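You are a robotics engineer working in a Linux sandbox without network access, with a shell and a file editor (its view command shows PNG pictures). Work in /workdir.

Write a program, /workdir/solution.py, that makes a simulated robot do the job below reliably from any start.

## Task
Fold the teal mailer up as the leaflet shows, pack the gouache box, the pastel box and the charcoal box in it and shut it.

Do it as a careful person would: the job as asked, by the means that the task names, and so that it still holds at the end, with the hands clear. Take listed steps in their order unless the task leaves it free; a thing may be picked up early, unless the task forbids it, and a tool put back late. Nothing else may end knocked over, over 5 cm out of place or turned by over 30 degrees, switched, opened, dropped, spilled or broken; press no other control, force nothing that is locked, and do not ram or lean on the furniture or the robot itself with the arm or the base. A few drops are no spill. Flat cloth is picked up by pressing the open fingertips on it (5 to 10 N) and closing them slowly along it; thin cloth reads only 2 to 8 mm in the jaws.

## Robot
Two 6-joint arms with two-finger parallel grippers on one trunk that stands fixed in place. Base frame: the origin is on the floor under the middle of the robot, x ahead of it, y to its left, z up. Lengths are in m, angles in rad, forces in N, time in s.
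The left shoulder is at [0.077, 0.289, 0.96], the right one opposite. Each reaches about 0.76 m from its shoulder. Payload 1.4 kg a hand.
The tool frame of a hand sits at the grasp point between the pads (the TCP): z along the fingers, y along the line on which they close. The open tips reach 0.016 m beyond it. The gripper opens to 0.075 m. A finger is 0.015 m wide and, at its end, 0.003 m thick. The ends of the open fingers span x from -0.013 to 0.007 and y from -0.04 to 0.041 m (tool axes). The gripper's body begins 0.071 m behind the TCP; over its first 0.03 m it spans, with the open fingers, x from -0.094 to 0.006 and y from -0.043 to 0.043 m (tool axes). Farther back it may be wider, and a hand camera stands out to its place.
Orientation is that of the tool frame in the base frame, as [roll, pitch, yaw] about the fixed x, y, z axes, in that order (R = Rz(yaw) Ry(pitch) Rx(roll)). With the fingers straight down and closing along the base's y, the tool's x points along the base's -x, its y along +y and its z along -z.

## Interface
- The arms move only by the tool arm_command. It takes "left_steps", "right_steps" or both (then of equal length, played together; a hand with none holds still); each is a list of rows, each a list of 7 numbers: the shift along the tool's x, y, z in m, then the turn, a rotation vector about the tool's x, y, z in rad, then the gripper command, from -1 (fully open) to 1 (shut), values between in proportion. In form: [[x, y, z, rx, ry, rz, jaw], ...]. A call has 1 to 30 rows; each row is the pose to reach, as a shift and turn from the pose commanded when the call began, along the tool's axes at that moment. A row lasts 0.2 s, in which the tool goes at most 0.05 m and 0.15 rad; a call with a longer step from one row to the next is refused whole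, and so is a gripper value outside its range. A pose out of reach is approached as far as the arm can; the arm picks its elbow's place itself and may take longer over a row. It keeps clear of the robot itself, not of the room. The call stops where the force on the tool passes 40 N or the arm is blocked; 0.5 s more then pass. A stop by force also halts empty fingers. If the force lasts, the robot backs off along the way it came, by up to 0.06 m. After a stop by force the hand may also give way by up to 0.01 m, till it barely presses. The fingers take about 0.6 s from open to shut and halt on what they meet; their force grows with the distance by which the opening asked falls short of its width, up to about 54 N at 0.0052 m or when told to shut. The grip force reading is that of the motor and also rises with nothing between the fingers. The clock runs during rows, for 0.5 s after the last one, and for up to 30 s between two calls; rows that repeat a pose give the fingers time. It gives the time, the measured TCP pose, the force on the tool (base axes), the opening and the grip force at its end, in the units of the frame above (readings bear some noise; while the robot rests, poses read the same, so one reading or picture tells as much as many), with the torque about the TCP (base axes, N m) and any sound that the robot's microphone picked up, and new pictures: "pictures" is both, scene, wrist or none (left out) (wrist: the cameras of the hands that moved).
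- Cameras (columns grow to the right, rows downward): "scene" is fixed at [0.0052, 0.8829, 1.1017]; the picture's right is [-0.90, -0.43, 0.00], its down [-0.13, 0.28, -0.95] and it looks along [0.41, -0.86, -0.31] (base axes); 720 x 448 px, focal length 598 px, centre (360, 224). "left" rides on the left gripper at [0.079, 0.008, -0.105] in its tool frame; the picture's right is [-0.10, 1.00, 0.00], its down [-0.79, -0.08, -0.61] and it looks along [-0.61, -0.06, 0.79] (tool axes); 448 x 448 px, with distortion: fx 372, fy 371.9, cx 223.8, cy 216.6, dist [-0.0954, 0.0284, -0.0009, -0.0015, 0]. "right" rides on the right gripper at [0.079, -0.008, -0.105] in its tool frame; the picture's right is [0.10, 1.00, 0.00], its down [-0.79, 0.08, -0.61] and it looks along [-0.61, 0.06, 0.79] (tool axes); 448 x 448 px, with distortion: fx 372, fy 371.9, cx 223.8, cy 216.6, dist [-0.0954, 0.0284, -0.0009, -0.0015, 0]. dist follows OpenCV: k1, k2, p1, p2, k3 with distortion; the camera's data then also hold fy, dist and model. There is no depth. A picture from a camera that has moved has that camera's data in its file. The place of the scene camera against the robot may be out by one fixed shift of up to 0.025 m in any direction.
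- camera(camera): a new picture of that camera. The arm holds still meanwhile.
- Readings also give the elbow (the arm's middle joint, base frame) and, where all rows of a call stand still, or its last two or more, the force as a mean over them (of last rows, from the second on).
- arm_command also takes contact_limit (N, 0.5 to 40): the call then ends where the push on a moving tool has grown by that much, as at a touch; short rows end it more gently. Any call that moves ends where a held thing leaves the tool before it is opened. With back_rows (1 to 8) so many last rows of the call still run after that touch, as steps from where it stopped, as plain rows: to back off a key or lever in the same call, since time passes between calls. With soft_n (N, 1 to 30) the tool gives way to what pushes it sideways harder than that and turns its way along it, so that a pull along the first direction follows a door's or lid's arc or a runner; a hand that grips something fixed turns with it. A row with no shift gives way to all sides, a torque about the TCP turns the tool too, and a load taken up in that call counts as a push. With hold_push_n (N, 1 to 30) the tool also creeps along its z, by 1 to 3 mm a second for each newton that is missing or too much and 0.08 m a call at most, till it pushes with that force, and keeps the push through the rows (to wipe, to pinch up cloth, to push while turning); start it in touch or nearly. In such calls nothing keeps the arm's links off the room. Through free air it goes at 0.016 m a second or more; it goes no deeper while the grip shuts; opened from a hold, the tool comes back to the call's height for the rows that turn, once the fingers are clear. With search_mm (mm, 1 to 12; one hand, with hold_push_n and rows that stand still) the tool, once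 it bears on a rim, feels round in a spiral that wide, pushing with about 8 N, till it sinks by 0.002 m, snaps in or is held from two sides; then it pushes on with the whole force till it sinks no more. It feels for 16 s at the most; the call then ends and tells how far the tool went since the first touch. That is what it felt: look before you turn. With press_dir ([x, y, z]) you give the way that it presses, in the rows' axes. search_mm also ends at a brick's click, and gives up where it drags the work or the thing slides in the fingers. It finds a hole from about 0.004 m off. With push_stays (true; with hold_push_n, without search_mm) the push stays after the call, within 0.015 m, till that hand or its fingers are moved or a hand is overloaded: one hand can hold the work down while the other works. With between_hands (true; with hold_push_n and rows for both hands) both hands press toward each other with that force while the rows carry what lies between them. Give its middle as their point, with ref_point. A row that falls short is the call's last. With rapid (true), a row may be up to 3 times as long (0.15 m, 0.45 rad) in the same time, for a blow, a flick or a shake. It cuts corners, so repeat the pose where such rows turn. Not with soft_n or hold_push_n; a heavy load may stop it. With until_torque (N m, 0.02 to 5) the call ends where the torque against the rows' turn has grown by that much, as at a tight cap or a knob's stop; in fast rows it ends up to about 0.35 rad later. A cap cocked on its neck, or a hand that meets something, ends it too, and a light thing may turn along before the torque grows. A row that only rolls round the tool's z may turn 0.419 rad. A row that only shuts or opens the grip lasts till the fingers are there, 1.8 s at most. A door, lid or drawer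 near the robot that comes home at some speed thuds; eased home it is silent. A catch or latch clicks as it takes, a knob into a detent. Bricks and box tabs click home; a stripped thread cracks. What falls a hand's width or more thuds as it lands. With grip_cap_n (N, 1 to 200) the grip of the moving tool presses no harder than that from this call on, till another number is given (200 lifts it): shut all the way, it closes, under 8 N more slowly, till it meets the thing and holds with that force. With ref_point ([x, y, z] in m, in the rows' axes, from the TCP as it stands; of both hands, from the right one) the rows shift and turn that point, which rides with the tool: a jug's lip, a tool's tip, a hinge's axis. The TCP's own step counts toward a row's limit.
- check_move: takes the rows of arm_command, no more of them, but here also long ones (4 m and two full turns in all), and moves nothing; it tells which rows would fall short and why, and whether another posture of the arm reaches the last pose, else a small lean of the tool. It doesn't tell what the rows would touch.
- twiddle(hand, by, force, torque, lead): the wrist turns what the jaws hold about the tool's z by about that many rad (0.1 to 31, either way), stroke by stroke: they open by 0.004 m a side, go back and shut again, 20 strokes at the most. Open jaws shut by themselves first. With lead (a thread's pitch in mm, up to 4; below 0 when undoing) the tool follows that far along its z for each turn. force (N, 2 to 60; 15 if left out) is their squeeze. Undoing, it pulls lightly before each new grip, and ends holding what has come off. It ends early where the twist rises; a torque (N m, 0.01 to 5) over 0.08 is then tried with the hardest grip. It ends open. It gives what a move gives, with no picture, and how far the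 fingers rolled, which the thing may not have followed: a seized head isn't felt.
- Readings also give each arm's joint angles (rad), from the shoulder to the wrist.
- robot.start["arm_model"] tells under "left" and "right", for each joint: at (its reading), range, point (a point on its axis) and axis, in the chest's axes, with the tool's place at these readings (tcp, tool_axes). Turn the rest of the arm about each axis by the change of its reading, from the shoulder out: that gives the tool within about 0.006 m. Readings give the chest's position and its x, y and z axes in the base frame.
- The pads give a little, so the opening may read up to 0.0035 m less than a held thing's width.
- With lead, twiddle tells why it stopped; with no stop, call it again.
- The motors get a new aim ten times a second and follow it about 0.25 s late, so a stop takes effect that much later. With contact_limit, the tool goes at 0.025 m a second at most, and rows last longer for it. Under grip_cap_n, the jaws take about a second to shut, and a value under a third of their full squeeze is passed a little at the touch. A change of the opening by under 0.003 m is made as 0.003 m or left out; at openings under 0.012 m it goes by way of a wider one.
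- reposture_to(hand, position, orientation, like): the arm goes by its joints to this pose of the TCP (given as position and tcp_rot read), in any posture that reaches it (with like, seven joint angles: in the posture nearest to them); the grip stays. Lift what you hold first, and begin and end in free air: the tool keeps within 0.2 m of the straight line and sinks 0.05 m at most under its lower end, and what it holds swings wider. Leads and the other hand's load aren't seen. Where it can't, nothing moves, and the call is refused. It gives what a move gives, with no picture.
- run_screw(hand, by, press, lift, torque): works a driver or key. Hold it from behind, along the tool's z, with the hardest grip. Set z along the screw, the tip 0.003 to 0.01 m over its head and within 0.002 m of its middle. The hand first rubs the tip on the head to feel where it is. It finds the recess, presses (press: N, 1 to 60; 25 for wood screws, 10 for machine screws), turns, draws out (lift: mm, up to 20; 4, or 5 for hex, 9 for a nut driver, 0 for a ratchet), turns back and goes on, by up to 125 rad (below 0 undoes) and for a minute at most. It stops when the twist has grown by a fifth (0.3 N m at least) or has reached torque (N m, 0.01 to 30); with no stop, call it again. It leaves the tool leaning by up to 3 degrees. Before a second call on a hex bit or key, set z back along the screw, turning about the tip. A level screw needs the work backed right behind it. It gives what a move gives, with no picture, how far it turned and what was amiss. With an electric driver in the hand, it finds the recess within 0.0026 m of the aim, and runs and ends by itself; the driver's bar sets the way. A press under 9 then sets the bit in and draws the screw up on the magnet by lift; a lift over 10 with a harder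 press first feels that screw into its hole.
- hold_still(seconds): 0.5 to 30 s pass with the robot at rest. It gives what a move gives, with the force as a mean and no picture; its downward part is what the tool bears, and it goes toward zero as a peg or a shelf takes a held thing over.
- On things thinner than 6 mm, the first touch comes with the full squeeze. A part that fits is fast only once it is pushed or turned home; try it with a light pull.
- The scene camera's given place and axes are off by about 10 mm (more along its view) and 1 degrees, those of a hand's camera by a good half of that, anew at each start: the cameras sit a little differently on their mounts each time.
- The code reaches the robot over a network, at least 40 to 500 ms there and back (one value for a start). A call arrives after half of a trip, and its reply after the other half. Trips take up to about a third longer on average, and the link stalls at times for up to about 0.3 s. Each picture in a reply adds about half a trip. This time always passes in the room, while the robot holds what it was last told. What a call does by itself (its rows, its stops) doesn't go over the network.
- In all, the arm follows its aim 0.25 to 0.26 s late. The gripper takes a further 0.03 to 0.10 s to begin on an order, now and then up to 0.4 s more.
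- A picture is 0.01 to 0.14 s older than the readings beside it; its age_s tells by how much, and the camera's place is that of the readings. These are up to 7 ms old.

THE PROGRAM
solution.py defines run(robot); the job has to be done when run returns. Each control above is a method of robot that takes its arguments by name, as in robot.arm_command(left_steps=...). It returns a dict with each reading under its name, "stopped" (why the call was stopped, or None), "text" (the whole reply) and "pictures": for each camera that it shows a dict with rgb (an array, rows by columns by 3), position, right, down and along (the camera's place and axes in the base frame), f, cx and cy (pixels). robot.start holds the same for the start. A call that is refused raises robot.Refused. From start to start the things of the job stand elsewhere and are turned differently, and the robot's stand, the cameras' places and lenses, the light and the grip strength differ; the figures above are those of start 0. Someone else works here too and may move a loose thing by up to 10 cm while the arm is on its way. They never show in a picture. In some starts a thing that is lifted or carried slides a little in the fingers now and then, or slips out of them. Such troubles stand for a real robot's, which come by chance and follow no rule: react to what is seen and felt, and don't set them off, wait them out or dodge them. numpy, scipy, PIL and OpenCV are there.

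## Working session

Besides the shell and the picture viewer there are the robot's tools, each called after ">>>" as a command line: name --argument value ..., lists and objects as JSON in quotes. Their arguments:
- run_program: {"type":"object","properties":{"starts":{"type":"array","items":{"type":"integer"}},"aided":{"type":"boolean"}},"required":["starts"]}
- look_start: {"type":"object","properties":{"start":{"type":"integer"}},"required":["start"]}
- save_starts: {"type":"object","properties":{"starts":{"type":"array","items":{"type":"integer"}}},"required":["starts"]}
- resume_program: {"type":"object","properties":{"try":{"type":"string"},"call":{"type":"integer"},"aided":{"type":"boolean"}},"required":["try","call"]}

Start 0 reads:
time: 0.0
left_position: [0.3135, 0.1146, 0.9568]
left_tcp_rot: [-3.138, 0.002, 3.14]
left_ft_force: [-0.3, 0.0, -0.1]
left_wrist_torque: [-0.01, -0.01, 0.01]
left_gripper_width: 0.075
left_grasp_force: 0.0
left_joint angles: [0.557, 0.3, 0.0, 1.571, 1.267, 1.569, 0.557]
left_elbow: [0.143, 0.248, 1.212]
right_position: [0.266, -0.4563, 1.0246]
right_tcp_rot: [-3.136, -0.009, 3.14]
right_ft_force: [-0.2, 0.4, 0.8]
right_wrist_torque: [-0.01, 0.01, 0.01]
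right_gripper_width: 0.075
right_grasp_force: 0.0
right_joint angles: [-0.553, 0.103, 0.0, 1.541, 1.503, 1.58, -0.552]
right_elbow: [0.1, -0.3249, 1.2229]
chest position: [0.0001, 0.0, 0.9601]
chest axes: [[1.0, -0.0002, 0.0], [0.0002, 1.0, 0.0], [0.0, 0.0, 1.0]]
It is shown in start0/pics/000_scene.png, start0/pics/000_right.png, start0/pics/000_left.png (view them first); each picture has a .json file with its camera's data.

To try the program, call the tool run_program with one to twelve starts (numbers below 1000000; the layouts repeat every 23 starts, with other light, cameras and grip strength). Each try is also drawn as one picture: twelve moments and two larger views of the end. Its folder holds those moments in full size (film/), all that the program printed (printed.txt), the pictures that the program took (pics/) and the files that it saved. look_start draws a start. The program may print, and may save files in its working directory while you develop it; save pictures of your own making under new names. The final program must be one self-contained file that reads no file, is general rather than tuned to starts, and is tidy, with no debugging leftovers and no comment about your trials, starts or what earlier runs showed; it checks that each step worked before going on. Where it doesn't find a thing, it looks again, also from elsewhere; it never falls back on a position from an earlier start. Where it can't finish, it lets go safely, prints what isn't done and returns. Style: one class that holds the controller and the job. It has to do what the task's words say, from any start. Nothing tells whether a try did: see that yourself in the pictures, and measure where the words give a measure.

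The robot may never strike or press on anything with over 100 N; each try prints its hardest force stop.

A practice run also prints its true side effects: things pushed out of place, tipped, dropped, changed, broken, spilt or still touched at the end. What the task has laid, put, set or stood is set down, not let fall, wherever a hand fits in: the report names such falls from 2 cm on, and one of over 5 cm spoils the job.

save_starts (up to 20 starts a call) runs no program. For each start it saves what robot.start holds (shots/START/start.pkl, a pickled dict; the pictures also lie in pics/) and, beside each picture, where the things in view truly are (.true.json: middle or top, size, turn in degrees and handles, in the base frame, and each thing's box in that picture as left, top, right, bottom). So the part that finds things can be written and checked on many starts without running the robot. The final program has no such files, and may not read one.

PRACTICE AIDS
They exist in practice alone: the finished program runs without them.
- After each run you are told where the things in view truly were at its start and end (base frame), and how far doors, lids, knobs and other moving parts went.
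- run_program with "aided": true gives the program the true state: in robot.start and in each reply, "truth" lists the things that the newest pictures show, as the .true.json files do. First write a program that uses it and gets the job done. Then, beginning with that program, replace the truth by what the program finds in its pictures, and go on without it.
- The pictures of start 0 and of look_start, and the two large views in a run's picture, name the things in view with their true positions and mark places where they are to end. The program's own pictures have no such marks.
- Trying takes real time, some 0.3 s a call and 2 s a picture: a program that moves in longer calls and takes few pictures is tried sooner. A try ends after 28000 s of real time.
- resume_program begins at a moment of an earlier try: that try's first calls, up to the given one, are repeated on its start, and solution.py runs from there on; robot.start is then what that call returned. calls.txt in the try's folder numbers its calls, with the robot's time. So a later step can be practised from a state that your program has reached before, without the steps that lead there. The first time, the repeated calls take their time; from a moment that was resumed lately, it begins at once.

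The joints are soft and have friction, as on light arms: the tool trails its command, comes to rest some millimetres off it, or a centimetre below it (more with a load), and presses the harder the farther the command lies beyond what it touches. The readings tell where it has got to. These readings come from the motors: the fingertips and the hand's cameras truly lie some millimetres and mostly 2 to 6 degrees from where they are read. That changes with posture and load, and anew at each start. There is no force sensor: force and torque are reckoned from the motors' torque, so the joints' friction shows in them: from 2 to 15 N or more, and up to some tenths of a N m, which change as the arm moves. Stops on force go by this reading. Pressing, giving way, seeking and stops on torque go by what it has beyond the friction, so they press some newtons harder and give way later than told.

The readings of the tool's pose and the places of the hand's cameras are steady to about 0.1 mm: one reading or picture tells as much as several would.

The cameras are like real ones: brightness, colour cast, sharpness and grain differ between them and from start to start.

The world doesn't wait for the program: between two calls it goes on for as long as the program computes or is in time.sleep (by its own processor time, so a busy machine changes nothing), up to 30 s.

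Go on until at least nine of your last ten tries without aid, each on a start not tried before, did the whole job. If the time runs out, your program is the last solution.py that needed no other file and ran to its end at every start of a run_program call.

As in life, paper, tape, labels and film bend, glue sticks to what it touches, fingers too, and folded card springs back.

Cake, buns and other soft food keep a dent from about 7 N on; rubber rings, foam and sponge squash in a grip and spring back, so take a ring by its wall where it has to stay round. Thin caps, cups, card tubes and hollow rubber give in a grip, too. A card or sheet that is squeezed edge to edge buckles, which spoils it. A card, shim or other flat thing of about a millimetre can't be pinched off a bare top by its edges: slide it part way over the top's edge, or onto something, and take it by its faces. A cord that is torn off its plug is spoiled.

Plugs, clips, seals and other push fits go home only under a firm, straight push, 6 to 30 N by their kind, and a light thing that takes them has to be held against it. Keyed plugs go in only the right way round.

```bash
cd /workdir; ls -laR . | head -50; for f in start0/pics/*.json; do echo $f; cat $f; echo; done; nproc; free -g; python3 -c "import numpy, scipy, cv2, PIL; print(numpy.__version__, scipy.__version__, cv2.__version__, PIL.__version__)"; pip list 2>/dev/null
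```

```text
.:
total 16
drwxr-xr-x  4 agent agent 4096 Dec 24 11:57 .
drwxr-xr-x 22 root  root  4096 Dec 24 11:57 ..
drwxr-xr-x  2 agent agent 4096 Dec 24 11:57 pics
drwxr-xr-x  3 agent agent 4096 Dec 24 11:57 start0

./pics:
total 8
drwxr-xr-x 2 agent agent 4096 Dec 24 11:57 .
drwxr-xr-x 4 agent agent 4096 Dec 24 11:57 ..

./start0:
total 12
drwxr-xr-x 3 agent agent 4096 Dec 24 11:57 .
drwxr-xr-x 4 agent agent 4096 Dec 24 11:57 ..
drwxr-xr-x 2 agent agent 4096 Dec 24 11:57 pics

./start0/pics:
total 1016
drwxr-xr-x 2 agent agent   4096 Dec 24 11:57 .
drwxr-xr-x 3 agent agent   4096 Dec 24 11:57 ..
-rw-r--r-- 1 agent agent    276 Jan  1  1970 000_left.json
-rw-r--r-- 1 agent agent 314660 Jan  1  1970 000_left.png
-rw-r--r-- 1 agent agent    279 Jan  1  1970 000_right.json
-rw-r--r-- 1 agent agent 205969 Jan  1  1970 000_right.png
-rw-r--r-- 1 agent agent    198 Jan  1  1970 000_scene.json
-rw-r--r-- 1 agent agent 492299 Jan  1  1970 000_scene.png
start0/pics/000_left.json
{"position": [0.2342, 0.1231, 1.0612], "right": [0.0996, 0.995, -0.0017], "down": [0.786, -0.0777, 0.6132], "along": [0.61, -0.0625, -0.7899], "f": 372.0, "cx": 223.8, "cy": 216.6, "fy": 371.9, "dist": [-0.0954, 0.0284, -0.0009, -0.0015, 0], "model": "radial", "age_s": 0.054}
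start0/pics/000_right.json
{"position": [0.1867, -0.4633, 1.1295], "right": [-0.0942, 0.9955, -0.003], "down": [0.7927, 0.0768, 0.6049], "along": [0.6024, 0.0546, -0.7963], "f": 372.0, "cx": 223.8, "cy": 216.6, "fy": 371.9, "dist": [-0.0954, 0.0284, -0.0009, -0.0015, 0], "model": "radial", "age_s": 0.052}
start0/pics/000_scene.json
{"position": [0.0052, 0.8829, 1.1017], "right": [-0.9029, -0.4299, 0.0], "down": [-0.1322, 0.2776, -0.9515], "along": [0.409, -0.8591, -0.3075], "f": 597.7, "cx": 360.0, "cy": 224.0, "age_s": 0.076}
2
               total        used        free      shared  buff/cache   available
Mem:               3           0           3           0           0           3
Swap:              0           0           0
2.3.5 1.16.1 4.12.0 12.3.0
```

View /workdir/start0/pics/000_scene.png

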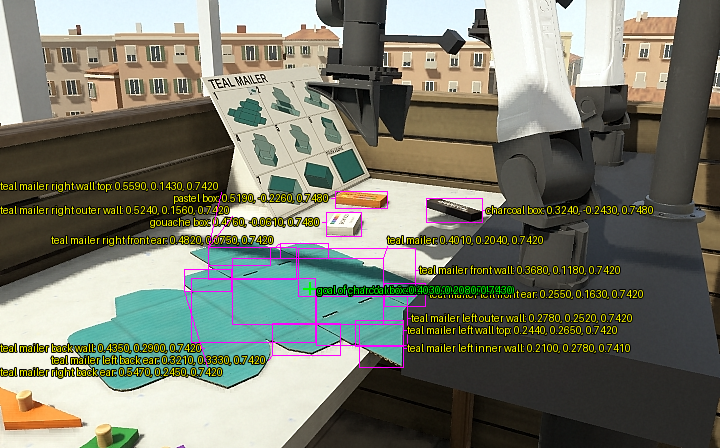

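View /workdir/start0/pics/000_right.png

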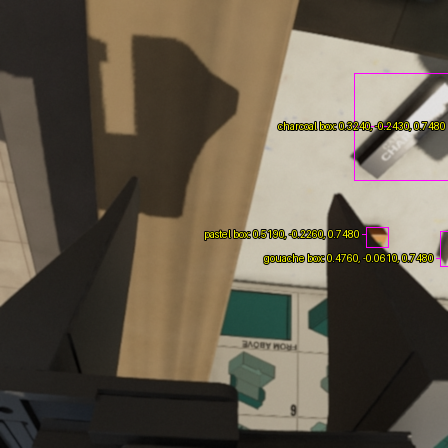

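View /workdir/start0/pics/000_left.png

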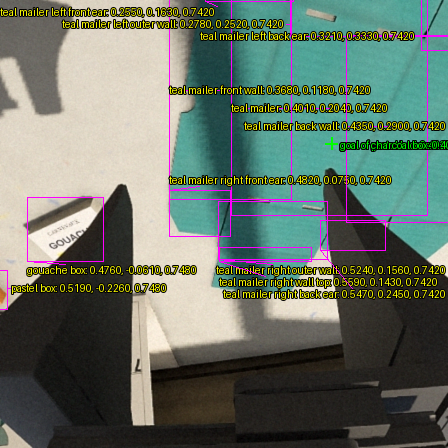

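>>> save_starts --starts '[0,1,2,3,4,5,6,7,8,9,10,11,12,13,14,15,16,17,18,19]'

```text
shots/0: start.pkl, pics/000_scene.true.json, pics/000_right.true.json, pics/000_left.true.json
shots/1: start.pkl, pics/000_scene.true.json, pics/000_right.true.json, pics/000_left.true.json
shots/2: start.pkl, pics/000_scene.true.json, pics/000_right.true.json, pics/000_left.true.json
shots/3: start.pkl, pics/000_scene.true.json, pics/000_right.true.json, pics/000_left.true.json
shots/4: start.pkl, pics/000_scene.true.json, pics/000_right.true.json, pics/000_left.true.json
shots/5: start.pkl, pics/000_scene.true.json, pics/000_right.true.json, pics/000_left.true.json
shots/6: start.pkl, pics/000_scene.true.json, pics/000_right.true.json, pics/000_left.true.json
shots/7: start.pkl, pics/000_scene.true.json, pics/000_right.true.json, pics/000_left.true.json
shots/8: start.pkl, pics/000_scene.true.json, pics/000_right.true.json, pics/000_left.true.json
shots/9: start.pkl, pics/000_scene.true.json, pics/000_right.true.json, pics/000_left.true.json
shots/10: start.pkl, pics/000_scene.true.json, pics/000_right.true.json, pics/000_left.true.json
shots/11: start.pkl, pics/000_scene.true.json, pics/000_right.true.json, pics/000_left.true.json
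shots/12: start.pkl, pics/000_scene.true.json, pics/000_right.true.json, pics/000_left.true.json
shots/13: start.pkl, pics/000_scene.true.json, pics/000_right.true.json, pics/000_left.true.json
shots/14: start.pkl, pics/000_scene.true.json, pics/000_right.true.json, pics/000_left.true.json
shots/15: start.pkl, pics/000_scene.true.json, pics/000_right.true.json, pics/000_left.true.json
shots/16: start.pkl, pics/000_scene.true.json, pics/000_right.true.json, pics/000_left.true.json
shots/17: start.pkl, pics/000_scene.true.json, pics/000_right.true.json, pics/000_left.true.json
shots/18: start.pkl, pics/000_scene.true.json, pics/000_right.true.json, pics/000_left.true.json
shots/19: start.pkl, pics/000_scene.true.json, pics/000_right.true.json, pics/000_left.true.json
```

>>> save_starts --starts '[20,21,22]'

```text
shots/20: start.pkl, pics/000_scene.true.json, pics/000_right.true.json, pics/000_left.true.json
shots/21: start.pkl, pics/000_scene.true.json, pics/000_right.true.json, pics/000_left.true.json
shots/22: start.pkl, pics/000_scene.true.json, pics/000_right.true.json, pics/000_left.true.json
```

```bash
cd /workdir; ls -la shots/0 shots/0/pics; cat shots/0/pics/000_scene.true.json; echo; python3 -c "
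import pickle
s=pickle.load(open('shots/0/start.pkl','rb'))
for k,v in s.items():
    if k=='pictures':
        for c,p in v.items(): print(c,{a:(b if a!='rgb' else b.shape) for a,b in p.items()})
    else: print(k,':',v)
"
```

```text
shots/0:
total 2140
drwxr-xr-x  3 agent agent    4096 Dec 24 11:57 .
drwxr-xr-x 25 agent agent    4096 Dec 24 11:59 ..
drwxr-xr-x  2 agent agent    4096 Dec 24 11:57 pics
-rw-r--r--  1 agent agent 2176798 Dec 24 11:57 start.pkl

shots/0/pics:
total 1020
drwxr-xr-x 2 agent agent   4096 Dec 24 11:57 .
drwxr-xr-x 3 agent agent   4096 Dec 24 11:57 ..
-rw-r--r-- 1 agent agent    276 Jan  1  1970 000_left.json
-rw-r--r-- 1 agent agent 312269 Jan  1  1970 000_left.png
-rw-r--r-- 1 agent agent   3296 Jan  1  1970 000_left.true.json
-rw-r--r-- 1 agent agent    279 Jan  1  1970 000_right.json
-rw-r--r-- 1 agent agent 210994 Jan  1  1970 000_right.png
-rw-r--r-- 1 agent agent   3043 Jan  1  1970 000_right.true.json
-rw-r--r-- 1 agent agent    198 Jan  1  1970 000_scene.json
-rw-r--r-- 1 agent agent 479892 Jan  1  1970 000_scene.png
-rw-r--r-- 1 agent agent   3392 Jan  1  1970 000_scene.true.json
{"time_s": 0.0, "things": [{"name": "teal mailer", "centre": [0.401, 0.204, 0.742], "size": [0.196, 0.118, 0.003], "yaw": -21.0, "tilt": 0, "foot_top_z": [0.74, 0.743], "box": [232, 258, 383, 324]}, {"name": "gouache box", "centre": [0.476, -0.061, 0.748], "size": [0.085, 0.05, 0.017], "yaw": 106.0, "tilt": 0, "foot_top_z": [0.74, 0.757], "box": [326, 212, 361, 236]}, {"name": "teal mailer inside", "top": [0.403, 0.208, 0.743], "size": [0.152, 0.091], "yaw": -21.0}, {"name": "pastel box", "centre": [0.519, -0.226, 0.748], "size": [0.1, 0.048, 0.017], "yaw": -174.0, "tilt": 0, "foot_top_z": [0.74, 0.757], "box": [335, 191, 387, 208]}, {"name": "charcoal box",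 "centre": [0.324, -0.243, 0.748], "size": [0.125, 0.032, 0.016], "yaw": 154.0, "tilt": 0, "foot_top_z": [0.74, 0.756], "box": [426, 198, 482, 222]}, {"name": "teal mailer front wall", "centre": [0.368, 0.118, 0.742], "moves": "turns", "axis": [-0.93, 0.36, 0.0], "pivot": [0.38, 0.149, 0.742], "now": -0.0, "shut_open": [90.0, 0.0], "box": [298, 248, 415, 296]}, {"name": "teal mailer left front ear", "centre": [0.255, 0.163, 0.742], "handles": [[0.238, 0.174, 0.742]], "moves": "turns", "axis": [0.36, 0.93, 0.0], "pivot": [0.279, 0.151, 0.742], "now": -0.0, "shut_open": [90.0, 0.0], "box": [384, 283, 425, 306]}, {"name": "teal mailer left outer wall", "centre": [0.278, 0.252, 0.742], "moves": "turns", "axis": [0.36, 0.93, 0.0], "pivot": [0.31, 0.239, 0.742], "now": -0.1, "shut_open": [90.0, 0.0], "box": [316, 296, 407, 345]}, {"name": "teal mailer left wall top", "centre": [0.244, 0.265, 0.742], "moves": "turns", "axis": [0.36, 0.93, 0.0], "pivot": [0.247, 0.264, 0.742], "now": -0.0, "shut_open": [90.0, 0.0], "box": [355, 320, 403, 346]}, {"name": "teal mailer right front ear", "centre": [0.482, 0.075, 0.742], "handles": [[0.502, 0.071, 0.742]], "moves": "turns", "axis": [-0.36, -0.93, 0.0], "pivot": [0.456, 0.083, 0.742], "now": -0.0, "shut_open": [90.0, 0.0], "box": [280, 243, 328, 258]}, {"name": "teal mailer left inner wall", "centre": [0.21, 0.278, 0.741], "handles": [[0.186, 0.287, 0.741]], "moves": "turns", "axis": [0.36, 0.93, 0.0], "pivot": [0.241, 0.266, 0.741], "now": -0.0, "shut_open": [90.0, 0.0], "box": [359, 324, 403, 367]}, {"name": "teal mailer back wall", "centre": [0.435, 0.29, 0.742], "moves": "turns", "axis": [0.93, -0.36, 0.0], "pivot": [0.423, 0.259, 0.742], "now": -0.1, "shut_open": [90.0, 0.0], "box": [191, 278, 315, 342]}, {"name": "teal mailer right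 outer wall", "centre": [0.524, 0.156, 0.742], "moves": "turns", "axis": [-0.36, -0.93, 0.0], "pivot": [0.493, 0.169, 0.742], "now": -0.0, "shut_open": [90.0, 0.0], "box": [208, 247, 296, 279]}, {"name": "teal mailer left back ear", "centre": [0.321, 0.333, 0.742], "handles": [[0.3, 0.337, 0.742]], "moves": "turns", "axis": [0.36, 0.93, 0.0], "pivot": [0.346, 0.325, 0.742], "now": -0.0, "shut_open": [90.0, 0.0], "box": [272, 323, 340, 355]}, {"name": "teal mailer right wall top", "centre": [0.559, 0.143, 0.742], "moves": "turns", "axis": [-0.36, -0.93, 0.0], "pivot": [0.556, 0.144, 0.742], "now": -0.0, "shut_open": [90.0, 0.0], "box": [208, 247, 270, 265]}, {"name": "teal mailer right back ear", "centre": [0.547, 0.245, 0.742], "handles": [[0.565, 0.234, 0.742]], "moves": "turns", "axis": [-0.36, -0.93, 0.0], "pivot": [0.523, 0.257, 0.742], "now": -0.0, "shut_open": [90.0, 0.0], "box": [184, 269, 231, 291]}]}
stopped : None
text : time: 0.0
left_position: [0.3135, 0.1146, 0.9568]
left_tcp_rot: [-3.138, 0.002, 3.14]
left_ft_force: [-0.3, 0.0, -0.1]
left_wrist_torque: [-0.01, -0.01, 0.01]
left_gripper_width: 0.075
left_grasp_force: 0.0
left_joint angles: [0.557, 0.3, 0.0, 1.571, 1.267, 1.569, 0.557]
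left_elbow: [0.143, 0.248, 1.212]
right_position: [0.266, -0.4563, 1.0246]
right_tcp_rot: [-3.136, -0.009, 3.14]
right_ft_force: [-0.2, 0.4, 0.8]
right_wrist_torque: [-0.01, 0.01, 0.01]
right_gripper_width: 0.075
right_grasp_force: 0.0
right_joint angles: [-0.553, 0.103, 0.0, 1.541, 1.503, 1.58, -0.552]
right_elbow: [0.1, -0.3249, 1.2229]
chest position: [0.0001, 0.0, 0.9601]
chest axes: [[1.0, -0.0002, 0.0], [0.0002, 1.0, 0.0], [0.0, 0.0, 1.0]]
time : 0.0
left_position : [0.3135, 0.1146, 0.9568]
left_tcp_rot : [-3.138, 0.002, 3.14]
left_ft_force : [-0.3, 0.0, -0.1]
left_wrist_torque : [-0.01, -0.01, 0.01]
left_gripper_width : 0.075
left_grasp_force : 0.0
left_joint angles : [0.557, 0.3, 0.0, 1.571, 1.267, 1.569, 0.557]
left_elbow : [0.143, 0.248, 1.212]
right_position : [0.266, -0.4563, 1.0246]
right_tcp_rot : [-3.136, -0.009, 3.14]
right_ft_force : [-0.2, 0.4, 0.8]
right_wrist_torque : [-0.01, 0.01, 0.01]
right_gripper_width : 0.075
right_grasp_force : 0.0
right_joint angles : [-0.553, 0.103, 0.0, 1.541, 1.503, 1.58, -0.552]
right_elbow : [0.1, -0.3249, 1.2229]
chest position : [0.0001, 0.0, 0.9601]
chest axes : [[1.0, -0.0002, 0.0], [0.0002, 1.0, 0.0], [0.0, 0.0, 1.0]]
scene {'position': array([0.0052, 0.8829, 1.1017]), 'right': array([-0.9029, -0.4299,  0.    ]), 'down': array([-0.1322,  0.2776, -0.9515]), 'along': array([ 0.409 , -0.8591, -0.3075]), 'f': 597.7, 'cx': 360.0, 'cy': 224.0, 'age_s': 0.076, 'rgb': (448, 720, 3)}
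right {'position': array([ 0.1867, -0.4633,  1.1295]), 'right': array([-0.0942,  0.9955, -0.003 ]), 'down': array([0.7927, 0.0768, 0.6049]), 'along': array([ 0.6024,  0.0546, -0.7963]), 'f': 372.0, 'cx': 223.8, 'cy': 216.6, 'fy': 371.9, 'dist': array([-0.0954,  0.0284, -0.0009, -0.0015,  0.    ]), 'model': 'radial', 'age_s': 0.052, 'rgb': (448, 448, 3)}
left {'position': array([0.2342, 0.1231, 1.0612]), 'right': array([ 0.0996,  0.995 , -0.0017]), 'down': array([ 0.786 , -0.0777,  0.6132]), 'along': array([ 0.61  , -0.0625, -0.7899]), 'f': 372.0, 'cx': 223.8, 'cy': 216.6, 'fy': 371.9, 'dist': array([-0.0954,  0.0284, -0.0009, -0.0015,  0.    ]), 'model': 'radial', 'age_s': 0.054, 'rgb': (448, 448, 3)}
arm_model : {'left': {'at': [0.55659, 0.3002, 0.0, 1.57045, 1.26781, 1.56905, 0.55589], 'range': [[-2.58309, 3.01942], [-1.53589, 2.05949], [0.0, 0.0], [0.03491, 3.05433], [-1.53589, 1.53589], [0.03491, 3.10669], [-2.05949, 2.05949]], 'point': [[0.06, 0.3, -0.0409], [0.077, 0.2894, 0.0], [0.077, 0.2894, 0.0], [0.1433, 0.2482, 0.2522], [0.357, 0.1151, 0.2371], [0.3908, 0.0942, 0.1632], [0.3573, 0.1149, 0.1278]], 'axis': [[0.0, 0.0, -1.0], [0.5284, 0.849, 0.0], [0.0, 0.0, 0.0], [0.5284, 0.849, 0.0], [0.5284, 0.849, 0.0], [0.849, -0.5284, 0.0031], [-0.0016, 0.0032, 1.0]], 'slides': [False, False, False, False, False, False, False], 'tcp': [0.3135, 0.1145, -0.0032], 'tool_axes': [[-1.0, 0.0008, -0.0017], [0.0008, 1.0, -0.0032], [0.0016, -0.0032, -1.0]]}, 'right': {'at': [-0.55292, 0.10367, 0.0, 1.54025, 1.50203, 1.57917, -0.55117], 'range': [[-2.58309, 3.01942], [-1.53589, 2.05949], [0.0, 0.0], [0.03491, 3.05433], [-1.53589, 1.53589], [0.03491, 3.10669], [-2.05949, 2.05949]], 'point': [[0.06, -0.3, -0.0409], [0.077, -0.3105, 0.0], [0.077, -0.3105, 0.0], [0.1003, -0.3248, 0.2626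], [0.3119, -0.4555, 0.3045], [0.3453, -0.4761, 0.2303], [0.3114, -0.4555, 0.1952]], 'axis': [[0.0, 0.0, 1.0], [0.5252, 0.851, 0.0], [0.0, 0.0, 0.0], [0.5252, 0.851, 0.0], [0.5252, 0.851, 0.0], [-0.851, 0.5252, 0.0045], [-0.0082, -0.0048, -1.0]], 'slides': [False, False, False, False, False, False, False], 'tcp': [0.2663, -0.456, 0.0646], 'tool_axes': [[-1.0, 0.0018, 0.0082], [0.0018, 1.0, -0.0048], [-0.0082, -0.0048, -1.0]]}}
```

View /workdir/shots/0/pics/000_scene.png

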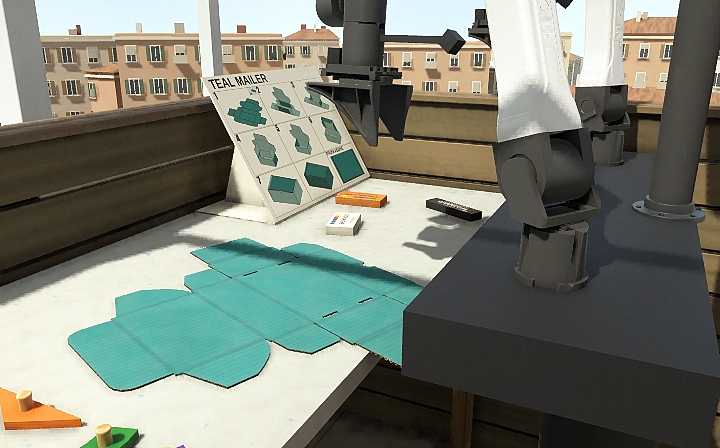

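```bash
cd /workdir; mkdir -p tools view; cat > tools/mont.py <<'E'
import sys, cv2, numpy as np
def mont(files, out, cols, scale=1.0, labels=None):
    ims=[cv2.imread(f) if isinstance(f,str) else f for f in files]
    h=max(i.shape[0] for i in ims); w=max(i.shape[1] for i in ims)
    rows=(len(ims)+cols-1)//cols
    M=np.zeros((rows*h,cols*w,3),np.uint8)
    for k,i in enumerate(ims):
        i=i.copy()
        if labels: cv2.putText(i,str(labels[k]),(5,22),cv2.FONT_HERSHEY_SIMPLEX,0.7,(0,0,255),2)
        M[k//cols*h:k//cols*h+i.shape[0],k%cols*w:k%cols*w+i.shape[1]]=i
    if scale!=1: M=cv2.resize(M,None,fx=scale,fy=scale,interpolation=cv2.INTER_AREA if scale<1 else cv2.INTER_CUBIC)
    cv2.imwrite(out,M)
if __name__=='__main__':
    out=sys.argv[1]; cols=int(sys.argv[2]); sc=float(sys.argv[3]); fs=sys.argv[4:]
    mont(fs,out,cols,sc,[f.split('/')[-1][:-4] for f in fs])
E
python3 -c "
import sys; sys.path.insert(0,'tools')
from mont import mont
mont([f'shots/{i}/pics/000_scene.png' for i in range(12)],'view/a.png',3,0.8,list(range(12)))
mont([f'shots/{i}/pics/000_scene.png' for i in range(12,23)],'view/b.png',3,0.8,list(range(12,23)))
import json,pickle
for i in range(23):
    T={}
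    for c in ['scene','left','right']:
        for t in json.load(open(f'shots/{i}/pics/000_{c}.true.json'))['things']: T[t['name']]=t
    s=pickle.load(open(f'shots/{i}/start.pkl','rb'))
    print(i, ' | '.join(f\"{n[:4]} {T[n]['centre']} {T[n]['size']} {T[n]['yaw']}\" for n in ['teal mailer','gouache box','pastel box','charcoal box'] if n in T))
    print('     ', s['left_position'], s['right_position'], s['chest position'], s['pictures']['scene']['position'], [n for n in T if 'mailer' not in n and 'box' not in n])
"
```

```text
0 teal [0.401, 0.204, 0.742] [0.196, 0.118, 0.003] -21.0 | goua [0.476, -0.061, 0.748] [0.085, 0.05, 0.017] 106.0 | past [0.519, -0.226, 0.748] [0.1, 0.048, 0.017] -174.0 | char [0.324, -0.243, 0.748] [0.125, 0.032, 0.016] 154.0
      [0.3135, 0.1146, 0.9568] [0.266, -0.4563, 1.0246] [0.0001, 0.0, 0.9601] [0.0052 0.8829 1.1017] []
1 teal [0.419, 0.068, 0.741] [0.196, 0.118, 0.003] -85.0 | goua [0.509, -0.245, 0.748] [0.085, 0.05, 0.017] -118.0 | past [0.284, -0.202, 0.748] [0.1, 0.048, 0.017] 100.0 | char [0.386, -0.265, 0.748] [0.125, 0.032, 0.016] -82.0
      [0.2718, 0.0283, 0.9747] [0.3828, -0.2549, 0.9509] [0.0001, 0.0001, 0.9601] [ 0.2312 -0.8673  1.1933] ['leaflet']
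2 teal [0.304, 0.169, 0.741] [0.196, 0.118, 0.003] -104.0 | goua [0.481, -0.074, 0.748] [0.085, 0.05, 0.017] 156.0 | past [0.271, -0.153, 0.748] [0.1, 0.048, 0.017] -83.0 | char [0.423, -0.208, 0.748] [0.125, 0.032, 0.016] 47.0
      [0.3099, 0.1209, 0.9879] [0.3118, -0.1195, 0.9886] [0.0, 0.0001, 0.9599] [0.0517 0.8176 1.1474] []
3 teal [0.441, 0.113, 0.741] [0.196, 0.118, 0.003] -63.0 | goua [0.539, -0.309, 0.748] [0.085, 0.05, 0.017] -178.0 | past [0.411, -0.343, 0.748] [0.1, 0.048, 0.017] 30.0 | char [0.449, -0.143, 0.748] [0.125, 0.032, 0.016] -25.0
      [0.2582, 0.0908, 1.0129] [0.2322, -0.4936, 0.9951] [0.0, -0.0001, 0.96] [0.1493 0.7143 1.2321] []
4 teal [0.372, 0.177, 0.742] [0.196, 0.118, 0.003] -39.0 | goua [0.33, -0.091, 0.748] [0.085, 0.05, 0.017] 29.0 | past [0.318, -0.24, 0.748] [0.1, 0.048, 0.017] -105.0 | char [0.451, -0.267, 0.748] [0.125, 0.032, 0.016] 138.0
      [0.3009, 0.1443, 0.9947] [0.3536, -0.1753, 0.9563] [-0.0, 0.0001, 0.9599] [ 0.221  -0.8621  1.2716] []
5 teal [0.29, 0.204, 0.742] [0.196, 0.118, 0.003] -60.0 | goua [0.594, 0.059, 0.748] [0.085, 0.05, 0.017] 150.0 | past [0.639, -0.252, 0.748] [0.1, 0.048, 0.017] -135.0 | char [0.624, -0.135, 0.748] [0.125, 0.032, 0.016] 69.0
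      [0.3295, 0.2182, 0.9563] [0.2768, -0.44, 0.9917] [-0.0, 0.0002, 0.96] [ 0.4275 -0.8384  1.1257] []
6 teal [0.363, 0.122, 0.742] [0.196, 0.118, 0.003] -106.0 | goua [0.48, -0.296, 0.748] [0.085, 0.05, 0.017] -166.0 | past [0.272, -0.235, 0.748] [0.1, 0.048, 0.017] -3.0 | char [0.279, -0.379, 0.748] [0.125, 0.032, 0.016] -112.0
      [0.2731, 0.0176, 0.9571] [0.3303, -0.2152, 0.9565] [0.0, 0.0, 0.9601] [-0.0176 -0.8091  1.2204] []
7 teal [0.405, 0.099, 0.742] [0.196, 0.118, 0.003] -101.0 | goua [0.415, -0.22, 0.748] [0.085, 0.05, 0.017] 111.0 | past [0.506, -0.294, 0.748] [0.1, 0.048, 0.017] -106.0 | char [0.352, -0.405, 0.748] [0.125, 0.032, 0.016] -16.0
      [0.2687, 0.0474, 0.9572] [0.342, -0.3137, 0.9836] [0.0002, -0.0001, 0.96] [0.0871 0.7392 1.0804] []
8 teal [0.422, 0.113, 0.741] [0.196, 0.118, 0.003] -79.0 | goua [0.428, -0.331, 0.748] [0.085, 0.05, 0.017] 81.0 | past [0.306, -0.126, 0.748] [0.1, 0.048, 0.017] -78.0 | char [0.499, -0.209, 0.748] [0.125, 0.032, 0.016] 49.0
      [0.3239, 0.0833, 0.9514] [0.2401, -0.49, 1.0229] [0.0001, -0.0001, 0.96] [-0.4612  1.2804  1.1533] []
9 teal [0.356, 0.16, 0.742] [0.196, 0.118, 0.003] -84.0 | goua [0.43, -0.187, 0.748] [0.085, 0.05, 0.017] -92.0 | past [0.299, -0.192, 0.748] [0.1, 0.048, 0.017] 59.0 | char [0.424, -0.336, 0.748] [0.125, 0.032, 0.016] 176.0
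      [0.2669, 0.0609, 0.9959] [0.3447, -0.1908, 0.9558] [-0.0001, 0.0001, 0.96] [0.0251 0.7551 1.1372] ['leaflet']
10 teal [0.301, 0.126, 0.742] [0.196, 0.118, 0.003] -23.0 | goua [0.662, -0.037, 0.748] [0.085, 0.05, 0.017] 129.0 | past [0.489, -0.151, 0.748] [0.1, 0.048, 0.017] 118.0 | char [0.578, -0.074, 0.748] [0.125, 0.032, 0.016] -34.0
      [0.3068, 0.1294, 0.9832] [0.3079, -0.1228, 0.9562] [0.0001, 0.0001, 0.9602] [ 0.6483 -0.7407  1.1288] []
11 teal [0.435, 0.226, 0.742] [0.196, 0.118, 0.003] 28.0 | goua [0.45, -0.08, 0.748] [0.085, 0.05, 0.017] 154.0 | past [0.521, -0.289, 0.748] [0.1, 0.048, 0.017] -74.0 | char [0.405, -0.253, 0.748] [0.125, 0.032, 0.016] -25.0
      [0.3146, 0.1088, 0.9566] [0.3128, -0.1165, 0.9565] [0.0001, -0.0002, 0.9602] [0.0418 0.895  1.2265] []
12 teal [0.457, 0.079, 0.741] [0.196, 0.118, 0.003] -69.0 | goua [0.492, -0.36, 0.748] [0.085, 0.05, 0.017] 104.0 | past [0.406, -0.39, 0.748] [0.1, 0.048, 0.017] -91.0 | char [0.354, -0.203, 0.748] [0.125, 0.032, 0.016] 179.0
      [0.2704, 0.0409, 0.9919] [0.2855, -0.2727, 1.0311] [0.0001, -0.0, 0.9599] [0.006  0.6293 1.1592] []
13 teal [0.346, 0.093, 0.741] [0.196, 0.118, 0.003] -76.0 | goua [0.513, -0.175, 0.748] [0.085, 0.05, 0.017] -27.0 | past [0.37, -0.172, 0.75] [0.1, 0.048, 0.017] -135.0 | char [0.407, -0.312, 0.748] [0.125, 0.032, 0.016] -148.0
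      [0.2689, 0.0453, 1.0011] [0.3321, -0.2566, 0.9521] [-0.0001, 0.0001, 0.9601] [-0.1119  1.0151  1.281 ] []
14 teal [0.448, 0.154, 0.741] [0.196, 0.118, 0.003] -85.0 | goua [0.601, -0.132, 0.748] [0.085, 0.05, 0.017] -138.0 | past [0.515, -0.32, 0.748] [0.1, 0.048, 0.017] 154.0 | char [0.488, -0.167, 0.748] [0.125, 0.032, 0.016] -86.0
      [0.306, 0.1348, 0.974] [0.2528, -0.4751, 1.0199] [-0.0, -0.0, 0.96] [-0.2746 -1.4289  1.4538] []
15 teal [0.327, 0.127, 0.741] [0.196, 0.118, 0.003] -24.0 | goua [0.72, -0.096, 0.748] [0.085, 0.05, 0.017] 29.0 | past [0.565, -0.22, 0.748] [0.1, 0.048, 0.017] -52.0 | char [0.579, -0.085, 0.748] [0.125, 0.032, 0.016] 129.0
      [0.317, 0.1056, 0.9515] [0.2931, -0.1582, 0.9909] [0.0, -0.0002, 0.96] [ 0.6461 -0.7512  1.2046] []
16 teal [0.503, 0.145, 0.742] [0.196, 0.118, 0.003] 5.0 | goua [0.501, -0.251, 0.748] [0.085, 0.05, 0.017] 27.0 | past [0.488, -0.138, 0.748] [0.1, 0.048, 0.017] -131.0 | char [0.306, -0.217, 0.748] [0.125, 0.032, 0.016] -103.0
      [0.311, 0.1226, 0.989] [0.2508, -0.4736, 1.0263] [-0.0001, 0.0, 0.9599] [-0.1263  0.758   1.0782] []
17 teal [0.431, -0.035, 0.742] [0.196, 0.118, 0.003] -56.0 | goua [0.548, -0.27, 0.751] [0.085, 0.05, 0.017] 109.0 | past [0.363, -0.328, 0.748] [0.1, 0.048, 0.017] 59.0 | char [0.461, -0.34, 0.748] [0.125, 0.032, 0.016] -101.0
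      [0.2716, 0.0266, 0.9518] [0.3652, -0.374, 0.951] [0.0, 0.0001, 0.9599] [0.1949 0.646  1.0676] []
18 teal [0.328, 0.04, 0.741] [0.196, 0.118, 0.003] -63.0 | goua [0.447, -0.325, 0.748] [0.085, 0.05, 0.017] -38.0 | past [0.322, -0.321, 0.748] [0.1, 0.048, 0.017] 6.0 | char [0.405, -0.192, 0.751] [0.125, 0.032, 0.016] 28.0
      [0.27, 0.0364, 0.9815] [0.3114, -0.2388, 0.9513] [-0.0, -0.0, 0.96] [0.0255 0.6562 1.1865] []
19 teal [0.511, 0.183, 0.742] [0.196, 0.118, 0.003] 13.0 | goua [0.581, -0.092, 0.748] [0.085, 0.05, 0.017] 20.0 | past [0.38, -0.047, 0.748] [0.1, 0.048, 0.017] -86.0 | char [0.497, -0.236, 0.748] [0.125, 0.032, 0.016] -81.0
      [0.293, 0.159, 1.0096] [0.2703, -0.4513, 1.0253] [-0.0, -0.0, 0.96] [-0.1585  1.1111  1.194 ] []
20 teal [0.344, 0.182, 0.741] [0.196, 0.118, 0.003] -86.0 | goua [0.486, -0.192, 0.748] [0.085, 0.05, 0.017] 172.0 | past [0.305, -0.193, 0.748] [0.1, 0.048, 0.017] -2.0 | char [0.395, -0.244, 0.748] [0.125, 0.032, 0.016] -97.0
      [0.3133, 0.115, 0.9518] [0.314, -0.113, 0.9518] [0.0001, -0.0, 0.96] [ 0.0309 -0.7308  1.2107] []
21 teal [0.324, 0.179, 0.741] [0.196, 0.118, 0.003] -33.0 | goua [0.571, -0.037, 0.748] [0.085, 0.05, 0.017] -87.0 | past [0.441, -0.158, 0.748] [0.1, 0.048, 0.017] -40.0 | char [0.469, -0.063, 0.748] [0.125, 0.032, 0.016] -43.0
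      [0.328, 0.2198, 0.9517] [0.3221, -0.0856, 0.9512] [0.0002, 0.0001, 0.96] [ 0.494  -1.0406  1.3226] []
22 teal [0.492, 0.084, 0.741] [0.196, 0.118, 0.003] -53.0 | goua [0.508, -0.412, 0.748] [0.085, 0.05, 0.017] 151.0 | past [0.351, -0.345, 0.748] [0.1, 0.048, 0.017] 105.0 | char [0.531, -0.255, 0.748] [0.125, 0.032, 0.016] 164.0
      [0.2664, 0.0639, 0.9777] [0.2984, -0.2584, 0.9518] [-0.0, 0.0, 0.9599] [ 0.0722 -0.7722  1.1807] []
```

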